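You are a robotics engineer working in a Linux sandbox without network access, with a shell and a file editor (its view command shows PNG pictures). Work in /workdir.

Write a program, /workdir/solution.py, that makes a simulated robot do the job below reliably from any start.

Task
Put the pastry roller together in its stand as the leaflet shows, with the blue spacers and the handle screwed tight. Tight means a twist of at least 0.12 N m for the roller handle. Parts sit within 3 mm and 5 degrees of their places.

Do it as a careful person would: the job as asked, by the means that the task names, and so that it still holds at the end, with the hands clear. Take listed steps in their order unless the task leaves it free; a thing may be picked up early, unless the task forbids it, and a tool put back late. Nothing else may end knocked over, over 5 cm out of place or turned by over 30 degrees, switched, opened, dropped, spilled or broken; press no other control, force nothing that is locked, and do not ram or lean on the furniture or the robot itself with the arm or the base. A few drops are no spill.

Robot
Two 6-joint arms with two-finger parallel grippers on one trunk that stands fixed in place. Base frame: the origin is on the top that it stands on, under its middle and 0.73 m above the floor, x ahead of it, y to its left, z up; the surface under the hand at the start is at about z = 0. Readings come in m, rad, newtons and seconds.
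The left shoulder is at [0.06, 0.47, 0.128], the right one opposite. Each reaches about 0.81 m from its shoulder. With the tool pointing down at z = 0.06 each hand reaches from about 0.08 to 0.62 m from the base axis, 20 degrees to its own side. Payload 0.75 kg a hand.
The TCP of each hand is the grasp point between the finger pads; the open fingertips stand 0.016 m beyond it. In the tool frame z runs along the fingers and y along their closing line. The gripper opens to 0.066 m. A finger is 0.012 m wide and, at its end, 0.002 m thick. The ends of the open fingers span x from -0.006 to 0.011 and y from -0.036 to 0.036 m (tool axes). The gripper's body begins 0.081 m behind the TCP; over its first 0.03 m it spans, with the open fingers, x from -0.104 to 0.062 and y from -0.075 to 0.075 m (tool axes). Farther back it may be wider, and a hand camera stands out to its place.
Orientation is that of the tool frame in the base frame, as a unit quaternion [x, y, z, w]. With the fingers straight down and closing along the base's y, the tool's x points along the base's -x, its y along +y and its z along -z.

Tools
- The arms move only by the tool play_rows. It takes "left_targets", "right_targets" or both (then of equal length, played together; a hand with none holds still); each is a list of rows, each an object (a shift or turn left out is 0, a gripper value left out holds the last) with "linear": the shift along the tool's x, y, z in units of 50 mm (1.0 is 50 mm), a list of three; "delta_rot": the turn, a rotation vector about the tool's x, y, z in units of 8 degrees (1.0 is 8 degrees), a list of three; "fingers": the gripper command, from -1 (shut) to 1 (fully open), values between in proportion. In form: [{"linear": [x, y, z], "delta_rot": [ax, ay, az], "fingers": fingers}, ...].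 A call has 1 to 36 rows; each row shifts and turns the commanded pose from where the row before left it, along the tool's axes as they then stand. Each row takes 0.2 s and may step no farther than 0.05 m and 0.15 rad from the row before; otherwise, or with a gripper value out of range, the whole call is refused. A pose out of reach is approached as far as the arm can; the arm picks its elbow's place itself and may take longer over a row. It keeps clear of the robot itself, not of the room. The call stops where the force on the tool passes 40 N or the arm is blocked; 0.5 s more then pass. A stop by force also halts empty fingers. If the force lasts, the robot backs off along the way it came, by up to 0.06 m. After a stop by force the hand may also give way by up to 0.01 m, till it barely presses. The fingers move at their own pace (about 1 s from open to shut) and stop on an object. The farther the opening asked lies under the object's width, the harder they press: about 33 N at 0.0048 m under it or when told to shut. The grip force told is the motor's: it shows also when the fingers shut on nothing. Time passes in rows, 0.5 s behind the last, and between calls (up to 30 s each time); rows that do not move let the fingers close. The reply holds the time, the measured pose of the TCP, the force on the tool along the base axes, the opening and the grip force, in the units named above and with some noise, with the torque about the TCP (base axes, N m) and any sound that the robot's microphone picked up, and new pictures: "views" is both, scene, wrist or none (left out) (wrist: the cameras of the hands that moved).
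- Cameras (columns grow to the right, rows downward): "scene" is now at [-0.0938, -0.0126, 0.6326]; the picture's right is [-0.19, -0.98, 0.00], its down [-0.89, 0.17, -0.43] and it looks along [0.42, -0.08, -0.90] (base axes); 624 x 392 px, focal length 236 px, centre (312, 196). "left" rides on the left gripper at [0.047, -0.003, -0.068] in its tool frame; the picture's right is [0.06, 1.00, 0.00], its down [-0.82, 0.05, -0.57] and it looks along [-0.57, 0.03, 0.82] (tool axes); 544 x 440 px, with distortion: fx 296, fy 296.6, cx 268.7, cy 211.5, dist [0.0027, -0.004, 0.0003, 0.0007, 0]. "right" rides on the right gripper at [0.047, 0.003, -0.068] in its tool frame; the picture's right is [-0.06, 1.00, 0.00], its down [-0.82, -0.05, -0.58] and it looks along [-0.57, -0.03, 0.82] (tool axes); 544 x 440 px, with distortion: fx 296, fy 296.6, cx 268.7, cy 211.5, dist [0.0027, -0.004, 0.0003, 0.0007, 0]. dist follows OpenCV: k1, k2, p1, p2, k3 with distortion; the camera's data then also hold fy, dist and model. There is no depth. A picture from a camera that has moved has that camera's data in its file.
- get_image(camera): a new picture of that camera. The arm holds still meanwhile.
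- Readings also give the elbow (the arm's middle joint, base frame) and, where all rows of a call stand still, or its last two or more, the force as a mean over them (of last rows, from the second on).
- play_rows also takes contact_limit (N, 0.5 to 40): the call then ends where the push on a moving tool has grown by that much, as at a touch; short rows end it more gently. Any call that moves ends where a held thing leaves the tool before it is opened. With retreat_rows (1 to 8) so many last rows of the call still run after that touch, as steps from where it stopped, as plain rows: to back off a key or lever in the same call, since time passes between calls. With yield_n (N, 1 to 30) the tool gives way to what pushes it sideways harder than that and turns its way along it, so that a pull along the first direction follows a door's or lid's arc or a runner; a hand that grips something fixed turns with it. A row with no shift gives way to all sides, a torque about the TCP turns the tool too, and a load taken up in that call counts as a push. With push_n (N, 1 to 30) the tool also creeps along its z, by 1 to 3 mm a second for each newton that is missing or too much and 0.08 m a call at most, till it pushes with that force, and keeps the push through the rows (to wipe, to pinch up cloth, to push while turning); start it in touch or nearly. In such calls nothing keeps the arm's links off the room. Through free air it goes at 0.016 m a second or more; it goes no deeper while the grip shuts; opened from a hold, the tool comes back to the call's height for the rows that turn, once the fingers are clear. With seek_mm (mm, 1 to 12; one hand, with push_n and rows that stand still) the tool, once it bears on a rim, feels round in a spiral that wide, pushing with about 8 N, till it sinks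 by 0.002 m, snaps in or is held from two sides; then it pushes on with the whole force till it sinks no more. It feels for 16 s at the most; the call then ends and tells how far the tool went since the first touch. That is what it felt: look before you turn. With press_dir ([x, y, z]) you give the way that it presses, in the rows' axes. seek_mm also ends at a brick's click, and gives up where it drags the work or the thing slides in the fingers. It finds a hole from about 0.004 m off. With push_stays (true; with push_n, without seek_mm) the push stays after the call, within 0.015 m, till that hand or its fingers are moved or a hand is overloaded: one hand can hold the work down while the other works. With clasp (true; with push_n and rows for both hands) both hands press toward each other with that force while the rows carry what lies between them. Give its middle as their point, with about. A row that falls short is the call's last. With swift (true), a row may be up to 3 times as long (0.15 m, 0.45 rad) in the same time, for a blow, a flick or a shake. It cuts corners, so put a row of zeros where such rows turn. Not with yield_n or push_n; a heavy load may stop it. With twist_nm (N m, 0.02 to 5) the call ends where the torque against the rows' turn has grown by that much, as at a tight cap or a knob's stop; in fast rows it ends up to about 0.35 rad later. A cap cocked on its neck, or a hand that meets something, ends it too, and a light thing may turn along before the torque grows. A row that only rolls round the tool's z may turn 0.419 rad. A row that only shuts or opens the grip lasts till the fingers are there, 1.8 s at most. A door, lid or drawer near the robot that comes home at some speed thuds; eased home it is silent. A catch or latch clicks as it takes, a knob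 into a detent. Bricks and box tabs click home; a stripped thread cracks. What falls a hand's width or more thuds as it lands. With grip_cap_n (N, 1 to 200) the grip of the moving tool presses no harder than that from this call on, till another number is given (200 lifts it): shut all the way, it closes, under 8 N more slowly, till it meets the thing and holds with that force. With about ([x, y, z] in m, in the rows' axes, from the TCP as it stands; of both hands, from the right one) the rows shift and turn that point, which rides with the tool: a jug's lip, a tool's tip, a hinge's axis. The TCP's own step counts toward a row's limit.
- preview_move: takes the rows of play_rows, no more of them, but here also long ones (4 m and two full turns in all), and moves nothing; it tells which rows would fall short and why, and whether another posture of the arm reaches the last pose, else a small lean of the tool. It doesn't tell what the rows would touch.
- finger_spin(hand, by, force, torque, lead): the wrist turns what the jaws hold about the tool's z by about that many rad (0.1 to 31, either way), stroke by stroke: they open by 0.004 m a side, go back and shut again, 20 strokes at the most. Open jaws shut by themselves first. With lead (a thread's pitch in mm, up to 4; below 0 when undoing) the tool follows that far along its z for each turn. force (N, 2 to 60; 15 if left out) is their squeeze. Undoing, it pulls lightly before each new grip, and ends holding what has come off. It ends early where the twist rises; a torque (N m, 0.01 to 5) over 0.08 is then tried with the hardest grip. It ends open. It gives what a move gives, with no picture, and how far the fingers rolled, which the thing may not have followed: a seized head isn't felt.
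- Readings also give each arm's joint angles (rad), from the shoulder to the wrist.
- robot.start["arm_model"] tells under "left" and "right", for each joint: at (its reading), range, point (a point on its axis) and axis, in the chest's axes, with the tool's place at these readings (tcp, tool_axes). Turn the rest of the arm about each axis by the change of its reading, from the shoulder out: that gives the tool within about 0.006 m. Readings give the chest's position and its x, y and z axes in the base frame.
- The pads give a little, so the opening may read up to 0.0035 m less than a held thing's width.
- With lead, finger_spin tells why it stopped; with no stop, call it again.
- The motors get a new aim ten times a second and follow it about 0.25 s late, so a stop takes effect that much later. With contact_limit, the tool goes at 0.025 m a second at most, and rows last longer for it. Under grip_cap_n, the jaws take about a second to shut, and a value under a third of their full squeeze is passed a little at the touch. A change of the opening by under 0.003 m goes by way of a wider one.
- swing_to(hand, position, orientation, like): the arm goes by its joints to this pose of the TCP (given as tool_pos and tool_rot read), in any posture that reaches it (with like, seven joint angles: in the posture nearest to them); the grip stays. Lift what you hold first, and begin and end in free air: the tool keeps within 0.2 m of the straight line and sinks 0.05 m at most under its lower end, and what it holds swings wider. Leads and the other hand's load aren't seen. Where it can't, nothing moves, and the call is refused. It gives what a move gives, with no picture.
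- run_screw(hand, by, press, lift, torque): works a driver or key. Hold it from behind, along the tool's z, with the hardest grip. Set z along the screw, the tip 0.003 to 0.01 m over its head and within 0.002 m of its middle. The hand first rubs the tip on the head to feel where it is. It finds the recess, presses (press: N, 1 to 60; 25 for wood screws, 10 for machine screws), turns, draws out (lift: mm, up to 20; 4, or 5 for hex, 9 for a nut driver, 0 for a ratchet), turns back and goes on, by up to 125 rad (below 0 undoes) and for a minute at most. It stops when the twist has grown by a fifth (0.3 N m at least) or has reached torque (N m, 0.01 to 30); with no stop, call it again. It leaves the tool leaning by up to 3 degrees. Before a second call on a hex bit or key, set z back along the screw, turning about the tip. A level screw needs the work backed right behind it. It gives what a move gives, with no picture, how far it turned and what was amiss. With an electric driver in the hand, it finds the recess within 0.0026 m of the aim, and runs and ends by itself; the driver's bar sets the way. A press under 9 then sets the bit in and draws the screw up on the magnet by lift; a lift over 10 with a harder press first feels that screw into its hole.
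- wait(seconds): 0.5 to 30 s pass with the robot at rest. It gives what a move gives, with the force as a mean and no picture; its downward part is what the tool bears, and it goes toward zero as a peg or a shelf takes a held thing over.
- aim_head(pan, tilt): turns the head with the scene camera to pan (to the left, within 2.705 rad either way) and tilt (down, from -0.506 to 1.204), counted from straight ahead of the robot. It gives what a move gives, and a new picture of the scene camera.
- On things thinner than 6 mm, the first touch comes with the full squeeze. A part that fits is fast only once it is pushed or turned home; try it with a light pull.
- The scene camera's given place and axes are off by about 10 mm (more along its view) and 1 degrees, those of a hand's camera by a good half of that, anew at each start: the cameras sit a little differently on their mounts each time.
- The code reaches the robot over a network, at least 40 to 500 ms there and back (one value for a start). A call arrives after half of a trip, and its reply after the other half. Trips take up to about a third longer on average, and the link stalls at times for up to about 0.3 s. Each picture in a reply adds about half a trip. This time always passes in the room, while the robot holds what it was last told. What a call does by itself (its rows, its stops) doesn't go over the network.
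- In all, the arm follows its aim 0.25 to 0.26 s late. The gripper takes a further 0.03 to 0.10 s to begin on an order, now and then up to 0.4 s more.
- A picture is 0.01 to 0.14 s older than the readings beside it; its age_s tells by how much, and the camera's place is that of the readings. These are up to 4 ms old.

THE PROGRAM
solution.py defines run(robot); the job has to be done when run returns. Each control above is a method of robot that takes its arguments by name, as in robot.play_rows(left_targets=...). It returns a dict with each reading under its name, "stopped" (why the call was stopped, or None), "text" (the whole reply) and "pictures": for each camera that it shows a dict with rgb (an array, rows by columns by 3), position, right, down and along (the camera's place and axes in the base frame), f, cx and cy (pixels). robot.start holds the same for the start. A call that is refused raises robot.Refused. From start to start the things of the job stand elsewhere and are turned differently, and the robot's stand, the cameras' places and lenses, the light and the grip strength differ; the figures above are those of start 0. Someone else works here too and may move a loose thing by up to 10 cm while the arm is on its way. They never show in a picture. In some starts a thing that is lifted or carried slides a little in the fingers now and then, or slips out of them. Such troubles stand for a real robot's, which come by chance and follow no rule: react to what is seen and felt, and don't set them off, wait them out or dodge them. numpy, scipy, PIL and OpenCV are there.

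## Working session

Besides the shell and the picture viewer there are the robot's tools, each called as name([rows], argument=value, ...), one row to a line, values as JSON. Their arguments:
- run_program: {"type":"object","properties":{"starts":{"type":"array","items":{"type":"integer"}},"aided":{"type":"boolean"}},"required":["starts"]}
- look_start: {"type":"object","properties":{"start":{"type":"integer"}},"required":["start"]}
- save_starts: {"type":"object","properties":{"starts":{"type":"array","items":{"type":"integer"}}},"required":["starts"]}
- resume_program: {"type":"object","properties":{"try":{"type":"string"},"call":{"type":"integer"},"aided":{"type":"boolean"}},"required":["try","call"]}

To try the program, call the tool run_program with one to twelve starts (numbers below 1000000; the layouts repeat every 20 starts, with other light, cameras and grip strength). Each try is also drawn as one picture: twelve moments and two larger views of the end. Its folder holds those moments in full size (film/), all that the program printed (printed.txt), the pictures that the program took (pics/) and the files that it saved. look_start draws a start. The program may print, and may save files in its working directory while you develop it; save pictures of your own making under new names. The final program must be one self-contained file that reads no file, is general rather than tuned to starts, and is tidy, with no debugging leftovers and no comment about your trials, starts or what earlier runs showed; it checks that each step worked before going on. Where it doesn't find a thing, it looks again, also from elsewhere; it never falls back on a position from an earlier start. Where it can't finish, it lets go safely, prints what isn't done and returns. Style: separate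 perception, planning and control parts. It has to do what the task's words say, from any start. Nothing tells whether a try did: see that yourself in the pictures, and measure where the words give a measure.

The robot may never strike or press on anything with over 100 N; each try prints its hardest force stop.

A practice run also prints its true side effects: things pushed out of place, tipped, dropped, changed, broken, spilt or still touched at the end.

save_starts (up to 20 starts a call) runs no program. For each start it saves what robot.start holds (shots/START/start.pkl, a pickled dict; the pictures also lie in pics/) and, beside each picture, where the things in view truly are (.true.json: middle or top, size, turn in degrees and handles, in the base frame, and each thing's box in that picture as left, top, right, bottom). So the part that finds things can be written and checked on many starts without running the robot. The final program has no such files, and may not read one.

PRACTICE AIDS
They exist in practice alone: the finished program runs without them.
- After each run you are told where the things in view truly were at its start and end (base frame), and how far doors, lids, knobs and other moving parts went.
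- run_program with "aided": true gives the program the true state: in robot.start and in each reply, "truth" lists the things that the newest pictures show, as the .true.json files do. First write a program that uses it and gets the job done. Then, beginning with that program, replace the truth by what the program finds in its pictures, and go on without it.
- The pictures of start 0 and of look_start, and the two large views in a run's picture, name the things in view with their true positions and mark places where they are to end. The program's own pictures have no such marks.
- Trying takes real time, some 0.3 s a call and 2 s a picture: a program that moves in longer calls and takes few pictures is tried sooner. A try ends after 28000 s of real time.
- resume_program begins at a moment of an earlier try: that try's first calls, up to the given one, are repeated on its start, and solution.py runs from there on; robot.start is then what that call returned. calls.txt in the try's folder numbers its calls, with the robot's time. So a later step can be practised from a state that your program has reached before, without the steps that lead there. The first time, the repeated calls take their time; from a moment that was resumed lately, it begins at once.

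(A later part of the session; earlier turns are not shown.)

```bash
cd /workdir && cat src/a_geometry.py
```

```text
"""Assembles the pastry roller: axle into the stand, wheels and blue spacers in turn, handle on top.

The file has five parts: shapes and kinematics, perception, planning, control, and the job itself.
Poses are 4 x 4 matrices, lengths are in metres and angles in radians.
"""
from contextlib import suppress
from dataclasses import dataclass, field, replace

import cv2
import numpy as np
from numpy.linalg import inv, norm
from scipy.spatial.transform import Rotation

MM = 0.001
DEG = np.pi / 180
X, Y, Z = 0, 1, 2


class Setback(Exception):
    """A step did not work out; the job looks at the bench afresh and tries it again."""


class Stopped(Setback):
    """The robot ended a move by itself: on a force, on a twist, or because the load fell."""


# ======================================================================================
# Shapes and kinematics
# ======================================================================================

def frame(rotation=np.eye(3), position=(0, 0, 0)):
    rotation, position = np.asarray(rotation, float), np.asarray(position, float)
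    pose = np.zeros(np.broadcast_shapes(rotation.shape[:-2], position.shape[:-1]) + (4, 4))
    pose[..., :3, :3], pose[..., :3, 3], pose[..., 3, 3] = rotation, position, 1
    return pose


def shift(x=0.0, y=0.0, z=0.0):
    return frame(position=np.stack(np.broadcast_arrays(x, y, z), -1))


def turn(axis, angle):
    i, j = (axis + 1) % 3, (axis + 2) % 3
    pose = np.tile(np.eye(4), np.shape(angle) + (1, 1))
    pose[..., i, i] = pose[..., j, j] = np.cos(angle)
    pose[..., j, i], pose[..., i, j] = np.sin(angle), -np.sin(angle)
    return pose


def nudge(six):
    """The pose made of a shift and a rotation vector."""
    return frame(Rotation.from_rotvec(six[..., 3:]).as_matrix(), six[..., :3])


def as_six(pose):
    spin = Rotation.from_matrix(pose[..., :3, :3]).as_rotvec()
    return np.concatenate([pose[..., :3, 3], spin], -1)


def apply(pose, points):
    return points @ pose[..., :3, :3].swapaxes(-1, -2) + pose[..., None, :3, 3]


def unit(vectors):
    return vectors / (norm(vectors, axis=-1, keepdims=True) + 1e-12)


def wrap(angle, period=2 * np.pi):
    return (angle + period / 2) % period - period / 2


def tilt_of(pose):
    return np.arccos(np.clip(pose[..., Z, Z], -1, 1))


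def yaw_of(pose):
    return np.arctan2(pose[..., Y, X], pose[..., X, X])


def spread(across, along, tilt, yaw):
    """Standard deviations of a pose, given in millimetres and degrees about its own z axis."""
    return np.array([across * MM, across * MM, along * MM, tilt * DEG, tilt * DEG, yaw * DEG])


@dataclass(frozen=True)
class Section:
    """A round or hexagonal length of a part; radius is measured to the flats."""
    radius: float
    low: float
    high: float
    colour: tuple = (0, 0, 0)  # RGB direction in which it stands out, zero where unknown
    hexagon: bool = False
    rough: float = 0.0


def section(radius, low, high, colour=(0, 0, 0), hexagon=False, rough=0.1):
    return Section(radius * MM, low * MM, high * MM, colour, hexagon, rough * MM)


@dataclass(frozen=True, eq=False)
class Shape:
    """A part with its origin in the middle of its foot and z along its axis."""
    name: str
    sections: tuple = ()
    rims: tuple = ()  # edges that lie inside the silhouette, seen from above
    bore: float = 0.0  # radius of a hole right through
    lines: tuple = ()  # straight edges as (from, to, a point on the inner side, colour)
    rests: tuple = ()  # the ways it can lie, as (tilt, height of its coloured part's middle)

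    @property
    def height(self):
        return max((part.high for part in self.sections), default=0)

    @property
    def hexagonal(self):
        return any(s.hexagon for s in self.sections + self.rims)


WHITE, BLACK, BLUE, RED = (0, .3, 1), (-1, -.6, 0), (-1, -.3, .6), (.4, -1, -.2)
BROWN, WOOD, METAL, SHADE = (.85, -1, -.2), (1, .2, -1), (-.7, .1, 1), (-1, -1, -1)

WHEEL = Shape("wheel", (section(10.9, 0, 20, WHITE), section(27.7, 9.5, 10.5, WHITE, rough=0.4)),
              rims=(section(10.8, 19.7, 19.7),), bore=4.3 * MM,
              rests=((0, 10 * MM), (28 * DEG, 14 * MM)))
SPACER = Shape("blue spacer", (section(12, 0, 10, BLUE),), bore=4.3 * MM,
               rests=((0, 5 * MM), (90 * DEG, 12 * MM)))
RED_SPACER = Shape("red spacer", (section(12, 0, 20, RED),), rests=((0, 10 * MM),))
STAND = Shape("stand", (section(60, 0, 12, BLACK), section(24, 12, 50, BLACK)),
              rims=(section(14.8, 50, 50, hexagon=True),), rests=((0, 25 * MM),))
HANDLE = Shape("handle", (section(13, 0, 4, METAL, rough=0.6), section(12, 4, 62.3, BROWN, True),
                          section(10.6, 62.3, 64, BROWN, True)),
               rims=(section(12, 4, 4, BROWN, True), section(10.6, 64, 64, hexagon=True, rough=0.3)),
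               rests=((0, 32 * MM), (91 * DEG, 12.6 * MM)))
AXLE = Shape("axle", (section(10.5, 0, 2, BROWN, True), section(12, 2, 60, BROWN, True),
                      section(13, 62.6, 63.2, METAL), section(4, 60, 174),
                      section(3.75, 174, 188, rough=0.2), section(2.9, 188, 189)),
             rims=(section(13, 63.2, 63.2, METAL), section(2.9, 189, 189)),
             rests=((0, 32 * MM), (92 * DEG, 13 * MM)))
TIP = Shape("axle's tip", (section(3.7, -15, -1), section(2.9, -1, 0)))
CUP = Shape("cup", (section(23.3, 0, 30, SHADE),), rests=((0, 15 * MM),))
MAST = Shape("mast", (section(45, 0, 40), section(30, 40, 300)))
ARM_BASE = Shape("arm base", (section(100, 0, 30), section(65, 30, 160)))

# The leaflet's steps: each part, and the height in the stand at which its foot comes to rest.
LEAFLET = [(shape, height * MM) for shape, height in (
    (AXLE, 16), (WHEEL, 80), (SPACER, 100), (WHEEL, 110), (SPACER, 130), (WHEEL, 140), (SPACER, 160),
    (WHEEL, 170), (HANDLE, 196))]
KIT = [shape for shape, _ in LEAFLET] + 3 * [RED_SPACER]
THREAD_TURNS, THREAD_PITCH = 4, 1.25 * MM

BOARD_SIZE, BOARD_TOP = np.array([0.34, 0.76]), 9 * MM
BOARD_CORNERS = np.c_[np.array([(1, 1), (-1, 1), (-1, -1), (1, -1)]) * BOARD_SIZE / 2, np.zeros(4)]
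BOARD = Shape("board", lines=tuple((BOARD_CORNERS[i - 1], BOARD_CORNERS[i], np.zeros(3), WOOD)
                                   for i in range(4)))

FULL_GAP = 66 * MM
PINCH = np.array([1.0, 0.0, 16.0]) * MM  # where a held part's axis leaves the fingertips
# Cross-sections of a finger in the tool frame: z, least x, greatest x, inner y, outer y.
FINGER = np.array([(16, -2.24, 7.8, 0, 1.63), (-20, -15.35, 14.8, 3.66, 17.8),
                   (-40, -22.6, 20, 5.6, 27), (-58, -26, 26, 7, 28)]) * MM


def finger_corners(gap, side, levels=FINGER):
    return np.array([[(x, side * (gap / 2 + y), z) for x in (x0, x1) for y in (y0, y1)]
                     for z, x0, x1, y0, y1 in levels])


def finger_shape(gap):
    """The edges of both fingertips that the hand's camera sees against the background."""
    lines = []
    for side in (1, -1):
        tip, root = finger_corners(gap, side)[:2]
        inside = (tip.mean(0) + root.mean(0)) / 2
        lines += [(a, b, inside, SHADE)
                  for a, b in ((tip[0], root[0]), (tip[0], tip[2]), (tip[3], root[3]))]
    return Shape("fingers", lines=tuple(lines))


@dataclass(eq=False)
class Thing:
    shape: Shape
    pose: np.ndarray

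    @property
    def middle(self):
        return (self.pose @ shift(z=self.shape.height / 2))[:3, 3]

    @property
    def upright(self):
        return tilt_of(self.pose) < 10 * DEG

    @property
    def lying(self):
        return tilt_of(self.pose) > 55 * DEG


def distance_to(thing, points):
    local = apply(inv(thing.pose), points)
    radial, z = norm(local[..., :2], axis=-1), local[..., Z]
    nearest = np.inf
    for part in thing.shape.sections:
        out = radial - part.radius * (1.155 if part.hexagon else 1)
        over = np.maximum(part.low - z, z - part.high)
        outside = np.hypot(np.maximum(out, 0), np.maximum(over, 0))
        nearest = np.minimum(nearest, outside + np.minimum(np.maximum(out, over), 0))
    return nearest


@dataclass
class Bench:
    """What is known to be on the table."""
    board: Thing
    fixed: list  # the robot's own parts and the axle's cup
    stand: Thing = None
    built: list = field(default_factory=list)  # what sits in the stand, from the axle up
    loose: list = field(default_factory=list)

    @property
    def things(self):
        return self.fixed + [self.stand] * bool(self.stand) + self.built + self.loose

    @property
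    def entry(self):
        """Where the next part's foot enters: the socket's mouth, or else the axle's tip."""
        host = self.built[0] if self.built else self.stand
        return host.pose @ shift(z=host.shape.height)

    @property
    def seat(self):
        """Where the next part's foot comes to rest."""
        return self.stand.pose @ shift(z=LEAFLET[len(self.built)][1])

    def without(self, thing):
        return replace(self, loose=[other for other in self.loose if other is not thing])

    def move_stand(self, pose):
        for thing in self.built:
            thing.pose = pose @ inv(self.stand.pose) @ thing.pose
        self.stand.pose = pose

    def on_board(self, points):
        return (points - self.board.pose[:3, 3]) @ self.board.pose[:3, :2]

    def floor(self, points):
        """Height of what a thing would rest on: the table, the board or the stand's plate."""
        height = BOARD_TOP * (np.abs(self.on_board(points)) < BOARD_SIZE / 2).all(-1)
        if self.stand:
            plate = STAND.sections[0]
            height += plate.high * (norm(points[..., :2] - self.stand.pose[:2, 3], axis=-1) < plate.radius)
        return height

    def room(self, points, skip=None):
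        """Distance from each point to the things and to the leaflet that leans behind the board."""
        beyond = self.on_board(points)[..., X] - BOARD_SIZE[X] / 2
        nearest = np.maximum(0.33 * points[..., Z] - 0.94 * beyond, points[..., Z] - 0.28)
        low, high = points.reshape(-1, 3).min(0) - 0.16, points.reshape(-1, 3).max(0) + 0.16
        for thing in self.things:
            if thing is not skip and ((low < thing.middle) & (thing.middle < high))[:2].all():
                nearest = np.minimum(nearest, distance_to(thing, points))
        return nearest


class Linkage:
    """One arm: the pose that its joints read as, and the pose that hand and camera truly have."""

    # Spread of the errors: base pose, joint zeros, sag of shoulder and elbow, camera mount.
    ERROR_SPREAD = np.r_[spread(5, 3, .4, .4), np.full(6, .03), .03, .03, spread(5, 5, .6, .6)]

    def __init__(self, model, chest, mount):
        points = np.array(model["point"]) + chest
        upper = points[3] - points[1]
        outward = np.cross(model["axis"][1], (0, 0, 1))
        self.shoulder = points[1]
        self.upper, self.fore = norm(upper), norm(points[5] - points[3])
        self.palm = norm(np.add(model["tcp"], chest) - points[5])
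        self.crook = np.arctan2(upper @ outward, upper[Z]) - model["at"][1]
        self.signs = np.where([1, 0, 0, 1, 0, 1], np.sign(model["axis"][0][Z]), 1)
        self.limits = np.delete(np.array(model["range"]), 2, 0)
        self.mount = mount  # the camera in the tool frame, as read
        self.jaws = inv(mount)  # the tool frame in the camera, as seen
        self.errors = np.zeros(len(self.ERROR_SPREAD))

    def elbow(self, q):
        return (shift(*self.shoulder) @ turn(Z, q[..., 0]) @ turn(Y, q[..., 1] + self.crook)
                @ shift(z=self.upper) @ turn(Y, q[..., 2] - self.crook))

    def read_pose(self, q):
        return (self.elbow(q) @ shift(z=self.fore) @ turn(Z, q[..., 3]) @ turn(Y, q[..., 4])
                @ shift(z=self.palm) @ turn(Z, q[..., 5]))

    def read_joints(self, pose):
        """The elbow-up posture that reads as this pose."""
        wrist = pose[..., :3, 3] - self.palm * pose[..., :3, Z] - self.shoulder
        far = norm(wrist, axis=-1)
        cosine = (far ** 2 - self.upper ** 2 - self.fore ** 2) / (2 * self.upper * self.fore)
        bend = np.arccos(np.clip(cosine, -1, 1))
        lift = np.arctan2(self.fore * np.sin(bend), self.upper + self.fore * np.cos(bend))
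        q = np.zeros(np.shape(far) + (6,))
        q[..., 0] = np.arctan2(wrist[..., Y], wrist[..., X])
        q[..., 1] = np.arccos(wrist[..., Z] / far) - lift - self.crook
        q[..., 2] = bend + self.crook
        rest = inv(self.elbow(q)) @ pose
        q[..., 3] = np.arctan2(rest[..., Y, Z], rest[..., X, Z])
        q[..., 4] = tilt_of(rest)
        q[..., 5] = np.arctan2(rest[..., Z, Y], -rest[..., Z, X])
        return q

    def levers(self, q):
        """How far the wrist hangs out from the shoulder and from the elbow."""
        fore = self.fore * np.sin(q[..., 1] + q[..., 2])
        return np.stack([fore + self.upper * np.sin(q[..., 1] + self.crook), fore], -1)

    def camera(self, q, errors=None):
        errors = self.errors if errors is None else errors
        true = q + errors[6:12]
        true[..., 1:3] += errors[12:14] * self.levers(q)
        foot = shift(*self.shoulder[:2])
        base = foot @ nudge(errors[:6]) @ inv(foot)
        return base @ self.read_pose(true) @ self.mount @ nudge(errors[14:])

    def hand(self, q):
        return self.camera(q) @ self.jaws

    def joints(self, hand):
        """The posture in which the hand truly has this pose."""
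        q = self.read_joints(hand)
        for _ in range(4):
            q = self.read_joints(hand @ inv(self.hand(q)) @ self.read_pose(q))
        return q

    def freedom(self, q):
        """Angle left before a joint limit, a stretched elbow or a straight wrist."""
        low = np.maximum(self.limits[:, 0] + .05, (-1.9, -1.0, .5, -2.0, .35, -np.pi))
        high = np.minimum(self.limits[:, 1] - .05, (1.9, np.pi, 2.85, 2.0, np.pi, np.pi))
        folded = (self.levers(q)[..., 0] - 0.12) * 5
        return np.minimum(np.minimum(q - low, high - q).min(-1), folded)
```

```bash
cd /workdir && cat src/b_perception.py
```

```text
# ======================================================================================
# Perception
# ======================================================================================

HEX_NORMALS = turn(Z, np.arange(6) * 60 * DEG)[:, :3, X]
UP = np.array([0.0, 0.0, 1.0])


def square_grid(reach, step):
    steps = np.linspace(-reach, reach, 2 * int(min(reach / step + 1, 60)) + 1)
    return np.stack(np.meshgrid(steps, steps), -1).reshape(-1, 2)


class View:
    """A picture, its lens, and the best known pose of its camera."""

    def __init__(self, picture):
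        self.rgb = picture["rgb"]
        self.image = cv2.GaussianBlur(self.rgb.astype(np.float32), (0, 0), 0.7)
        self.focal = np.array([picture["f"], picture.get("fy", picture["f"])])
        self.centre = np.array([picture["cx"], picture["cy"]])
        self.lens = np.array(picture.get("dist", np.zeros(5)))
        axes = np.array([picture["right"], picture["down"], picture["along"]]).T
        self.pose = frame(Rotation.from_matrix(axes).as_matrix(), picture["position"])
        self.clear = np.ones(self.rgb.shape[:2], np.uint8)
        self.linkage = self.q = self.gap = None
        self.known_slopes = {}

    def ride(self, linkage, q, gap):
        """Places a hand camera's picture by its arm, and masks the fingers in it."""
        self.linkage, self.q, self.gap, self.pose = linkage, q, gap, linkage.camera(q)
        self.clear[:] = 1
        for side in (1, -1):
            pixels = self.project(apply(linkage.jaws, finger_corners(gap, side)))
            for pair in zip(pixels, pixels[1:]):
                self.mask(np.concatenate(pair))
        return self

    def mask(self, pixels):
        hull = cv2.convexHull(pixels.round().astype(np.int32))
        cv2.fillConvexPoly(self.clear, hull, 0)
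        cv2.polylines(self.clear, [hull], True, 0, 6)
        self.known_slopes = {}

    def cover(self, thing):
        """Masks a thing that the hand holds in front of the camera."""
        for part in thing.shape.sections:
            ends = np.vstack([rim_points(part, z, MM)[0] for z in (part.low, part.high)])
            self.mask(self.pixels(apply(thing.pose, ends)))

    def project(self, points):
        flat = np.clip(points[..., :2] / np.maximum(points[..., 2:], MM), -2, 2)
        x, y = flat[..., 0], flat[..., 1]
        square = x * x + y * y
        k1, k2, p1, p2, k3 = self.lens
        gain = 1 + square * (k1 + square * (k2 + square * k3))
        bent = np.stack([x * gain + 2 * p1 * x * y + p2 * (square + 2 * x * x),
                         y * gain + 2 * p2 * x * y + p1 * (square + 2 * y * y)], -1)
        return bent * self.focal + self.centre

    def pixels(self, world_points):
        return self.project(apply(inv(self.pose), world_points))

    def shows(self, pixels):
        column, row = np.moveaxis(pixels.round().astype(int), -1, 0)
        rows, columns = self.clear.shape
        inside = (column >= 3) & (column < columns - 3) & (row >= 3) & (row < rows - 3)
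        inside[inside] = self.clear[row[inside], column[inside]] > 0
        return inside

    def colours(self, pixels):
        return cv2.remap(self.image, pixels.astype(np.float32), None, cv2.INTER_LINEAR,
                         borderMode=cv2.BORDER_REPLICATE)

    def slopes(self, colour):
        """Image gradients in one colour direction, with strong edges levelled to unit length."""
        if colour not in self.known_slopes:
            channel = self.image @ unit(np.float32(colour))
            slope = np.dstack([cv2.Sobel(channel, -1, 1, 0), cv2.Sobel(channel, -1, 0, 1)]) / 8
            slope *= (self.clear / (norm(slope, axis=2) + 3))[..., None]
            self.known_slopes[colour] = cv2.GaussianBlur(slope, (0, 0), 1.0)
        return self.known_slopes[colour]


def first_hit(part, eye, rays, grow):
    """Where each ray enters a section, in lengths of the ray; infinite where it misses."""
    radius = part.radius + grow
    slabs = [(UP, part.low - grow, part.high + grow)]
    near, far = np.zeros(len(rays)), np.full(len(rays), np.inf)
    if part.hexagon:
        slabs += [(normal, -radius, radius) for normal in HEX_NORMALS[:3]]
    else:
        a, b = (rays[:, :2] ** 2).sum(1) + 1e-15, rays[:, :2] @ eye[:2]
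        root = np.sqrt(np.maximum(b * b - a * (eye[:2] @ eye[:2] - radius ** 2), 0))
        near, far = np.maximum((-b - root) / a, 0), (-b + root) / a
    for normal, low, high in slabs:
        ends = (np.array([[low], [high]]) - eye @ normal) / (rays @ normal + 1e-15)
        near, far = np.maximum(near, ends.min(0)), np.minimum(far, ends.max(0))
    return np.where(near < far, near, np.inf)


def unhidden(view, points, things, grow):
    """Which points, given in the camera's frame, have none of the things in front of them."""
    free = np.ones(len(points), bool)
    for thing in things:
        camera = inv(thing.pose) @ view.pose
        for part in thing.shape.sections:
            free &= first_hit(part, camera[:3, 3], points @ camera[:3, :3].T, grow) > 1
    return free


def rim_points(part, z, step):
    count = int(np.clip(2 * np.pi * part.radius / step, 18, 92)) | 1
    if part.hexagon:
        normals = np.repeat(HEX_NORMALS, count // 6, 0)
        along = np.tile((np.arange(count // 6) + 0.5) / (count // 6) - 0.5, 6)[:, None]
    else:
        normals, along = turn(Z, np.arange(count) * 2 * np.pi / count)[:, :3, X], 0
    tangents = np.cross(UP, normals)
    return part.radius * (normals + along * tangents) + z * UP, tangents


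def flank_points(part, eye, step):
    away, bearing = max(norm(eye[:2]), 1e-6), np.arctan2(eye[Y], eye[X])
    seen = (part.high - part.low) * away / norm(eye - UP * (part.low + part.high) / 2)
    count = int(min(40, seen / step)) if away > 1.16 * part.radius else 0
    heights = np.linspace(part.low, part.high, 2 * count + 1)[1::2]
    if part.hexagon:
        angles, radius = (np.arange(6) + 0.5) * 60 * DEG, part.radius / np.cos(30 * DEG)
    else:
        angles = bearing + np.array([1, -1]) * np.arccos(min(part.radius / away, 1))
        radius = part.radius
    points = radius * turn(Z, angles)[:, None, :3, X] + heights[:, None] * UP
    return points.reshape(-1, 3), UP


def edge_points(shape, eye, step):
    """Rows of point, tangent, inner point, colour and roughness on the edges seen from eye."""
    rows = []

    def add(points, tangents, inner, colour, rough=0.0, depth=np.inf):
        for part in shape.sections:
            keep = first_hit(part, eye, points - eye, -0.02 * MM) >= depth
            points, tangents = points[keep], np.broadcast_to(tangents, points.shape)[keep]
        rest = (tangents, inner, unit(np.array(colour, float)), [rough])
        rows.append(np.hstack([points] + [np.broadcast_to(r, (len(points), np.shape(r)[-1]))
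                                          for r in rest]))

    for start, end, inner, colour in shape.lines:
        count = int(np.clip(norm(end - start) / step / 2, 4, 60))
        add(np.linspace(start, end, count + 2)[1:-1], unit(end - start), inner, colour)
    for part in shape.sections:
        for edge in (rim_points(part, part.low, step), rim_points(part, part.high, step),
                     flank_points(part, eye, step)):
            add(*edge, UP * (part.low + part.high) / 2, part.colour, part.rough)
    for rim in shape.rims:
        if eye[Z] > rim.high and rim.radius > 1.1 * step:
            add(*rim_points(rim, rim.high, step), UP * rim.high, rim.colour, rim.rough, 0.995)
    if shape.bore > 1.5 * step:
        for z, other_z in np.array([(MM, shape.height - MM), (shape.height - MM, MM)]):
            points, tangents = rim_points(Section(shape.bore, z, z), z, step / 2)
            beyond = eye + (points - eye) * (other_z - eye[Z]) / (z - eye[Z])
            through = norm(beyond[:, :2], axis=1) < shape.bore
            add(points[through], tangents[through], UP * z, (0, 0, 0), depth=0)
    return np.vstack(rows)


class Outline:
    """The edges that a thing should show in a view, as pixels with outward normals."""

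    def __init__(self, view, thing, others=(), whole=False):
        self.view, self.pose = view, inv(view.pose) @ thing.pose
        eye = inv(self.pose)[:3, 3]
        self.scale = view.focal[0] / norm(eye - UP * thing.shape.height / 2)
        rows = edge_points(thing.shape, eye, 3 / self.scale)
        ahead = apply(self.pose, rows[:, :3])
        keep = (ahead[:, Z] > 0.01) & (whole | view.shows(view.project(ahead)))
        keep &= unhidden(view, ahead, [other for other in others if other is not thing], MM)
        self.share = keep.mean() if len(keep) else 0.0
        self.points, tangents, inner, self.colour, rough = np.hsplit(rows[keep], [3, 6, 9, 12])
        self.pixels = self.image_of(self.points)
        along = unit(self.image_of(self.points + 1e-5 * tangents) - self.pixels)
        inward = self.image_of(self.points + 0.01 * (inner - self.points)) - self.pixels
        self.normals = along[:, ::-1] * (1, -1)
        self.normals *= -np.sign((inward * self.normals).sum(1))[:, None]
        self.noise = np.hypot(0.45, rough[:, 0] * view.focal[0] / ahead[keep, Z])

    def image_of(self, points):
        return self.view.project(apply(self.pose, points))

    def response(self, shifts):
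        """Mean agreement of the picture's edges with the outline, for each pixel shift."""
        total = np.zeros(len(shifts))
        for colour in np.unique(self.colour, axis=0):
            group = (self.colour == colour).all(1)
            places = (shifts[:, None] + self.pixels[group]).astype(np.float32)
            inward = [-(cv2.remap(self.view.slopes(way), places, None, cv2.INTER_LINEAR)
                        * self.normals[group]).sum(2)
                      for way in ([tuple(colour)] if colour.any() else [SHADE, WOOD])]
            total += (inward[0] if colour.any() else np.abs(inward).mean(0) - 0.1).sum(1)
        return total / max(len(self.points), 12)

    def best_shift(self, reach):
        shifts = square_grid(reach, 1.5)
        score = self.response(shifts)
        return shifts[score.argmax()], score.max()

    def gaps(self, reach, moved=(0, 0)):
        """Pixels from each point to the nearby edge along its normal; NaN where there is none."""
        if not len(self.points):
            return np.zeros(0)
        steps = np.arange(-reach - 1, reach + 1.1, 0.5)
        start = self.pixels + moved
        profile = self.view.colours(start[:, None] + self.normals[:, None] * steps[:, None])
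        change, steps = profile[:, :-2] - profile[:, 2:], steps[2:-2]
        strength = np.where(self.colour.any(1)[:, None], (change * self.colour[:, None]).sum(2),
                            norm(change, axis=2))
        before, here, after = strength[:, :-2], strength[:, 1:-1], strength[:, 2:]
        peaks = here * (here >= before) * (here > after) * (here > 3)
        best = np.arange(len(here)), (peaks * np.exp(-0.5 * (steps / (reach + 0.5)) ** 2)).argmax(1)
        bend = np.minimum(before[best] - 2 * here[best] + after[best], -1e-6)
        gap = steps[best[1]] + 0.25 * (before[best] - after[best]) / bend + self.normals @ moved
        return np.where((peaks[best] > 0) & self.view.shows(start), gap, np.nan)

    def jacobian(self):
        """Pixels that each point moves along its normal as the thing shifts and turns."""
        moved = self.image_of(apply(nudge(1e-6 * np.eye(6)), self.points))
        return ((moved - self.pixels) * self.normals).sum(2).T / 1e-6

    def matched(self):
        return np.abs(self.gaps(4)) < 0.5 + 2 * self.noise


def edge_equations(jacobian, gaps, noise, step, tolerance):
    """Robust normal equations of one outline; blur may swell or shift it by a part of a pixel."""
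    left = gaps - jacobian[:, :6] @ step
    weight = 1 / (noise ** 2 + tolerance ** 2) / (1 + (left / np.hypot(1.5 * noise, tolerance)) ** 2) ** 1.5
    matrix, vector = jacobian.T @ (weight[:, None] * jacobian), jacobian.T @ (weight * gaps)
    blur = matrix[:6, 6:] @ inv(matrix[6:, 6:] + np.eye(3))
    return matrix[:6, :6] - blur @ matrix[6:, :6], vector[:6] - blur @ vector[6:]


def adjust(sightings, place, deviations, reaches, others=(), search=0):
    """Finds the parameters with which the outlines of all (view, thing) sightings fit best.

    place(x) sets the poses of views and things; x is zero beforehand, give or take deviations.
    With search, each outline first looks that many pixels around for its match.
    """
    def relative(x):
        place(x * deviations)
        return inv(np.array([v.pose for v, _ in sightings])) @ np.array([t.pose for _, t in sightings])

    x, free = np.zeros(len(deviations)), np.nonzero(deviations)[0]
    for reach in reaches:
        moved = [relative(x + 1e-3 * np.eye(len(x))[i]) for i in free]
        back = inv(relative(x))
        links = np.stack([as_six(back @ pose) / 1e-3 for pose in moved], -1)
        edges = []
        for (view, thing), link in zip(sightings, links):
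            outline = Outline(view, thing, others, whole=search > 0)
            offset, score = outline.best_shift(search) if search else (np.zeros(2), 1)
            gaps = outline.gaps(reach, offset)
            seen = np.isfinite(gaps)
            if score > 0.3 and seen.sum() > 5:
                swell = np.hypot(0.3, 0.1 * MM * outline.scale)
                jacobian = np.c_[outline.jacobian(), np.full(len(gaps), swell), 0.12 * outline.normals]
                edges.append((link, jacobian[seen], gaps[seen], outline.noise[seen]))
        step = np.zeros(len(free))
        for tolerance in np.geomspace(max(search, reach / 2), reach / 6, 10 if search else 3):
            matrix, vector = np.eye(len(free)), -x[free]
            for link, *edge in edges:
                block, pull = edge_equations(*edge, link @ step, tolerance)
                matrix, vector = matrix + link.T @ block @ link, vector + link.T @ pull
            step = np.linalg.solve(matrix, vector)
        x[free] += step
        search = 0
    place(x * deviations)


def placer(deviations):
    """The place function and the deviations for adjusting each key's pose by its own six."""
    starts = np.array([item.pose for item in deviations])

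    def place(x):
        for item, pose in zip(deviations, starts @ nudge(x.reshape(-1, 6))):
            item.pose = pose
    return place, np.concatenate(list(deviations.values()))


def support(views, thing, others=()):
    """The share of a thing's visible outline that lies on edges of the pictures."""
    matched = np.concatenate([Outline(view, thing, others).matched() for view in views])
    return matched.sum() / max(len(matched), 20)


def hunt(thing, views, reach):
    """Slides a thing, level, to where the views match its outline best; returns how well they do."""
    outlines = [Outline(view, thing, whole=True) for view in views]
    shifts = np.insert(square_grid(reach, 1.5 / outlines[0].scale), Z, 0, 1)
    score = np.zeros(len(shifts))
    for view, outline in zip(views, outlines):
        if len(outline.points):
            centre = apply(thing.pose, outline.points.mean(0))
            score += outline.response(view.pixels(centre + shifts) - view.pixels(centre))
    thing.pose = shift(*shifts[score.argmax()]) @ thing.pose
    return score.max() / len(views)


def find_flats(thing, views, others=(), doubt=np.inf):
    """Turns a six-sided thing so that its corners lie where the shading of its faces changes."""
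    part = max(thing.shape.sections, key=lambda part: part.hexagon * (part.high - part.low))
    corners = turn(Z, (np.arange(360) + 30) * DEG)
    heights = np.linspace(part.low + 2 * MM, part.high - 3 * MM, 24)[:, None] * UP
    ridge = heights + (part.radius / np.cos(30 * DEG), 0, 0)
    evidence = np.zeros(60)
    for view in views:
        poses = inv(view.pose) @ thing.pose @ corners
        points = apply(poses, ridge + (MM, 0, 0))
        seen = (unit(points) * poses[:, None, :3, X]).sum(2) < -0.6 * norm(np.cross(unit(points), poses[0, :3, Z]), axis=2)
        seen &= view.shows(view.project(points))
        seen[seen] = unhidden(view, points[seen], [thing, *others], 0.5 * MM)
        pixel = norm(points.mean((0, 1))) / view.focal[0]
        left, right = (np.log(view.colours(view.project(apply(poses, ridge + step))).sum(2) + 10)
                       for step in np.array([(-0.8, 1.4, 0), (-0.8, -1.4, 0)]) * pixel)
        change = np.abs(((left - right) * seen).sum(1)) / (seen.sum(1) + 4)
        evidence += change.reshape(6, 60).sum(0) * MM / pixel
    evidence = sum(weight * np.roll(evidence, step) for step, weight in enumerate((1, 2, 3, 2, 1), -2))
    turns = wrap(np.arange(60), 60) * DEG
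    thing.pose = thing.pose @ turn(Z, turns[(evidence / (1 + (turns / doubt) ** 2)).argmax()])


def find_jaws(views):
    """Sees where the open fingers stand in front of a hand's camera."""
    linkage = views[0].linkage
    fingers = Thing(finger_shape(np.mean([view.gap for view in views])), linkage.jaws)
    for view in views:
        view.pose, view.clear[:] = np.eye(4), 1
    adjust([(view, fingers) for view in views], *placer({fingers: spread(5, 5, .4, .4)}),
           (14, 8, 4, 2, 2), search=45)
    linkage.jaws = fingers.pose
    found = support(views, fingers)
    for view in views:
        view.ride(linkage, view.q, view.gap)
    return found


def calibrate(views, landmarks, searches):
    """Fits the arms' errors, the fixed cameras and the landmarks' places to all the views."""
    linkages = list(dict.fromkeys(view.linkage for view in views if view.linkage))
    count = len(Linkage.ERROR_SPREAD)
    for search in searches:
        loose = {view: spread(12, 20, 1.2, 1.2) for view in views if not view.linkage}
        for thing in landmarks:
            loose[thing] = spread(10, 0, 0, 5 * (thing.shape.hexagonal or thing.shape is BOARD))
        place_loose, deviations = placer(loose)
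        starts = [linkage.errors for linkage in linkages]

        def place(x):
            place_loose(x[count * len(linkages):])
            for i, linkage in enumerate(linkages):
                linkage.errors = starts[i] + x[i * count:(i + 1) * count]
                riders = [view for view in views if view.linkage is linkage]
                for view, pose in zip(riders, linkage.camera(np.array([v.q for v in riders]))):
                    view.pose = pose

        sightings = [(view, thing) for view in views for thing in landmarks
                     if (not search if thing.shape is BOARD else Outline(view, thing).share > 0.3)]
        adjust(sightings, place, np.r_[np.tile(Linkage.ERROR_SPREAD, len(linkages)), deviations],
               (4,) if search else (6, 3, 2), () if search else landmarks, search)
    return np.median([support([view], thing, landmarks) for view, thing in sightings])


class Chart:
    """A view redrawn as a map of the bench, in log colours relative to the board's wood."""
    STEP, LEVEL = 2 * MM, 19 * MM
    # How each shape stands out: weights of red, green and blue, its core's width, its rim's radius.
    MARKS = {WHEEL: ((.6, .4, 1), 36, 42), SPACER: ((-.8, 0, .8), 14, 22),
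             RED_SPACER: ((1, -1, 0), 14, 27), STAND: ((-.7, 0, 0), 80, 78),
             HANDLE: ((2, -2.2, 0), 16, 46), AXLE: ((2, -2.2, 0), 16, 46)}

    def __init__(self, view, board=None):
        self.view = view
        self.xy = np.moveaxis(np.mgrid[-0.1:0.66:self.STEP, -0.66:0.66:self.STEP], 0, -1)
        points = np.dstack([self.xy, np.full(self.xy.shape[:2], self.LEVEL)])
        pixels = view.pixels(points)
        self.seen = view.shows(pixels)
        local = apply(inv(board.pose if board else shift(0.3)), points)[..., :2]
        inner = self.seen & (np.abs(local) < BOARD_SIZE * (0.48 if board else 0.33)).all(-1)
        self.logs = np.log(view.colours(pixels) + 4)
        self.logs -= np.median(self.logs[inner], 0) if inner.any() else self.logs
        self.logs[~self.seen] = 0
        self.bench = self.seen & (local[..., X] < BOARD_SIZE[X] / 2)
        self.bench &= np.abs(local[..., Y]) < BOARD_SIZE[Y] / 2 + 0.12

    def at_height(self, xy, z):
        eye = self.view.pose[:3, 3]
        return np.r_[eye[:2] + (xy - eye[:2]) * (eye[Z] - z) / (eye[Z] - self.LEVEL), z]

    def board(self):
        tint = np.abs(self.logs - self.logs[..., 1:2])
        wood = self.seen & (tint < (0.09, 1, 0.13)).all(-1) & (self.logs[..., 1] > -0.7)
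        wood = cv2.morphologyEx(wood.astype(np.uint8), cv2.MORPH_OPEN, np.ones((13, 13)))
        count, labels = cv2.connectedComponents(wood)
        patch = max((self.xy[labels == i] for i in range(1, count)), key=len, default=np.zeros((1, 2)))
        centre, size, angle = cv2.minAreaRect(patch.astype(np.float32))
        if np.abs(np.sort(size) - BOARD_SIZE).max() > 0.09:
            return None
        yaw = wrap(angle * DEG + (size[0] > size[1]) * np.pi / 2, np.pi)
        return Thing(BOARD, shift(*self.at_height(np.array(centre), BOARD_TOP)) @ turn(Z, yaw))

    def blank(self, thing):
        """Takes a known thing off the map."""
        near = norm(self.xy - thing.middle[:2], axis=-1) < 0.2
        local = apply(inv(thing.pose), np.vstack([self.view.pose[:3, 3],
                                                  np.insert(self.xy[near], Z, self.LEVEL, 1)]))
        near[near] = np.isfinite([first_hit(part, local[0], local[1:] - local[0], 3 * MM)
                                  for part in thing.shape.sections]).any(0)
        self.logs[near], self.bench[near] = 0, False

    def spots(self, shape):
        """The places that stand out from all around them as the shape would, the clearest first."""
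        weights, core, rim = self.MARKS[shape]
        mark = np.maximum(self.logs @ np.float32(weights), 0)
        soft = cv2.blur(mark, (5, 5))
        steps = turn(Z, np.arange(8) * 45 * DEG)[:, :2, X] * rim * MM / self.STEP
        around = np.sort([np.roll(soft, step, (0, 1)) for step in steps.round().astype(int)], 0)
        score = (cv2.blur(mark, (int(core * MM / self.STEP) | 1,) * 2) - around[-2]) * self.bench
        peaks = (score == cv2.dilate(score, np.ones((int(1.6 * rim * MM / self.STEP) | 1,) * 2)))
        peaks &= score > 0.12
        return sorted(zip(score[peaks], self.xy[peaks]), key=lambda spot: -spot[0])

    def guesses(self, shape, xy, floor):
        """For each way the shape can rest at a spot, the poses that suit the picture best."""
        for tilt, height in shape.rests:
            scored = []
            for yaw in np.arange(0, 360 if tilt else 60 if shape.hexagonal else 1, 15) * DEG:
                pose = turn(Z, yaw) @ turn(Y, tilt) @ shift(z=-shape.rests[0][1])
                thing = Thing(shape, shift(*self.at_height(xy, floor + height)) @ pose)
                scored.append((-hunt(thing, [self.view], 9 * MM), yaw, thing))
            yield from (thing for *_, thing in sorted(scored)[:3])


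def fit(thing, views, deviations, reaches, others=()):
    """Fits one thing to the views and returns how well they bear it out."""
    adjust([(view, thing) for view in views], *placer({thing: deviations}), reaches, others)
    return support(views, thing, others)


def fit_resting(thing, views, others):
    """Like fit, for a thing at rest. Standing upright is the likelier way to rest and scores more."""
    if not thing.upright:
        return 0.88 * fit(thing, views, spread(3, 6, 6, 0), (5, 3, 2, 2), others)
    deviations = spread(8, 0.3, 1.5 * (thing.shape is AXLE), 8 * (thing.shape is STAND))
    score = fit(thing, views, deviations, (5, 3, 2), others)
    if thing.shape in (AXLE, HANDLE):
        for _ in range(2):
            find_flats(thing, views, others)
            score = fit(thing, views, spread(1, 0, 0, 0), (3, 2), others)
    return score


def find(wanted, charts, bench):
    """As many of the wanted shapes, all of one colour, as the charts show beside the known things."""
    wanted, found, known = list(wanted), [], bench.things
    for chart in charts:
        if not wanted:
            break
        for thing in known + found:
            chart.blank(thing)
        scored = []
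        for spot, (contrast, xy) in enumerate(chart.spots(wanted[0])[:len(wanted) + 1]):
            place = np.r_[xy, 0]
            guesses = [guess for shape in dict.fromkeys(wanted)
                       for guess in chart.guesses(shape, xy, bench.floor(place))]
            views = [other.view for other in charts if Outline(other.view, guesses[0], known).share > 0.6]
            views = sorted(views, key=lambda view: norm(view.pose[:3, 3] - place))[:6] or [chart.view]
            scores = [fit_resting(guess, views, known) for guess in guesses]
            scored += [(score + 0.3 * contrast, spot, guess)
                       for score, guess in zip(scores, guesses) if score > 0.5]
            dbg(" find", wanted[0].name, xy * 1000, contrast, np.array(scores), len(views))
        taken = set()
        for _, spot, thing in sorted(scored, key=lambda entry: -entry[0]):
            if thing.shape in wanted and spot not in taken:
                wanted.remove(thing.shape)
                taken.add(spot)
                found.append(thing)
    return found


def take_stock(bench, views):
    """Finds the stand and all loose parts afresh."""
    charts = [Chart(view, bench.board) for view in views]
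    bench.loose = []
    if bench.built:
        track_stand(bench, views[:1], 0.12)
    else:
        bench.stand = next(iter(find([STAND], charts, replace(bench, stand=None))), None)
    for shapes in ((RED_SPACER,), (SPACER,), (WHEEL,), (AXLE, HANDLE)):
        bench.loose += find([shape for shape in KIT[len(bench.built):] if shape in shapes], charts, bench)
    for t in bench.things[3:]: dbg('stock', t.shape.name, t.middle * 1000, tilt_of(t.pose) / DEG, yaw_of(t.pose) / DEG)


def find_again(bench, thing, view):
    """The loose thing as a close view shows it, where it was or elsewhere; None if it is gone."""
    rest, same = bench.without(thing), replace(thing)
    hunt(same, [view], 10 * MM)
    guesses = [same] + find([thing.shape], [Chart(view, bench.board)], rest)
    scores = [fit_resting(guess, [view], rest.things) + 0.05 * (guess is same) for guess in guesses]
    dbg('again', thing.shape.name, np.array(scores), [six(inv(thing.pose) @ g.pose) for g in guesses])
    return guesses[np.argmax(scores)] if max(scores) > 0.5 else None


def track_stand(bench, views, reach):
    """Brings the place of the stand, and of all that it carries, up to date."""
    stand = replace(bench.stand)
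    views = [view for view in views if Outline(view, stand, bench.built).share > 0.2]
    if views:
        guesses = [stand, replace(stand)]
        hunt(guesses[1], views, reach)
        deviations = spread(3, 0, 0, 0 if bench.built else 2)
        scores = [fit(guess, views, deviations, (4, 2, 2), bench.built) for guess in guesses]
        dbg('stand', np.array(scores), [six(inv(bench.stand.pose) @ g.pose) for g in guesses])
        if max(scores) < 0.4:
            raise Setback("the stand is not where it was")
        bench.move_stand(guesses[np.argmax(scores)].pose)


def find_tip(bench, views):
    """The middle of the axle's tip; where the views do not show it well, its expected place."""
    tip = Thing(TIP, bench.entry)
    hunt(tip, views, 3 * MM)
    score = fit(tip, views, spread(2, 1, 0, 0), (3, 2, 2))
    dbg('tip', score, (tip.pose - bench.entry)[:3, 3] * 1000)
    return (tip.pose if score > 0.45 else bench.entry)[:3, 3]


def find_load(load, view):
    """Sees how a part sits in the fingers, allowing for its having slid. Masks it in the view."""
    hand = view.pose @ view.linkage.jaws
    pinch, best = hand @ shift(*PINCH), (0, None)
    slips = [(0, 0, 0)] + [(x, z, angle) for x in (0, -4, 4) for z in (-3, 3, 8) for angle in (0, -12, 12)]
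    for x, z, angle in slips:
        held, start = Thing(load.shape, None), pinch @ shift(x * MM, 0, z * MM) @ turn(Y, angle * DEG)

        def place(change):
            held.pose = start @ nudge(change) @ shift(*-PINCH) @ load.pose
        adjust([(view, held)], place, np.r_[1.5 * MM, 0.5 * MM, 1.5 * MM, DEG, 2 * DEG, DEG], (8, 5, 3, 2, 2))
        if held.shape is AXLE:
            find_flats(held, [view], doubt=20 * DEG)
        best = max(best, (support([view], held), held), key=lambda pair: pair[0])
        if best[0] > 0.65:
            break
    score, held = best
    dbg('load', score, (x, z, angle), held and six(shift(*-PINCH) @ inv(hand) @ held.pose @ inv(load.pose) @ shift(*PINCH)), 'gap', view.gap * 1000)
    if score < 0.35:
        raise Setback(f"the {load.shape.name} sits badly in the fingers")
    load.pose = inv(hand) @ held.pose
    view.cover(held)


def blue_share(view, ring):
    """How much of the place of a ring's top face is blue in the picture."""
    face = rim_points(Section(8 * MM, 0, 0), ring.shape.height, MM)[0]
    red, _, blue = view.colours(view.pixels(apply(ring.pose, face))[None])[0].T
    return (blue > 1.5 * red + 5).mean()


def in_place(bench, part, view):
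    """Whether the view shows a part where it should sit on the stand."""
    seen = replace(part)
    score = fit(seen, [view], spread(1.5, 1.5, 0, 0), (6, 4, 2, 2), [bench.stand] + bench.built[:1])
    if part.shape.hexagonal:
        find_flats(seen, [view], [bench.stand])
        score = fit(seen, [view], spread(1, 1, 1, 0), (3, 2), [bench.stand])
    dbg('in place', part.shape.name, score, six(inv(part.pose) @ seen.pose), blue_share(view, seen))
    if part.shape.bore and abs(blue_share(view, seen) - (part.shape is SPACER)) > 0.35:
        return False
    return score > 0.4 and norm(seen.middle - part.middle) < 7 * MM
```

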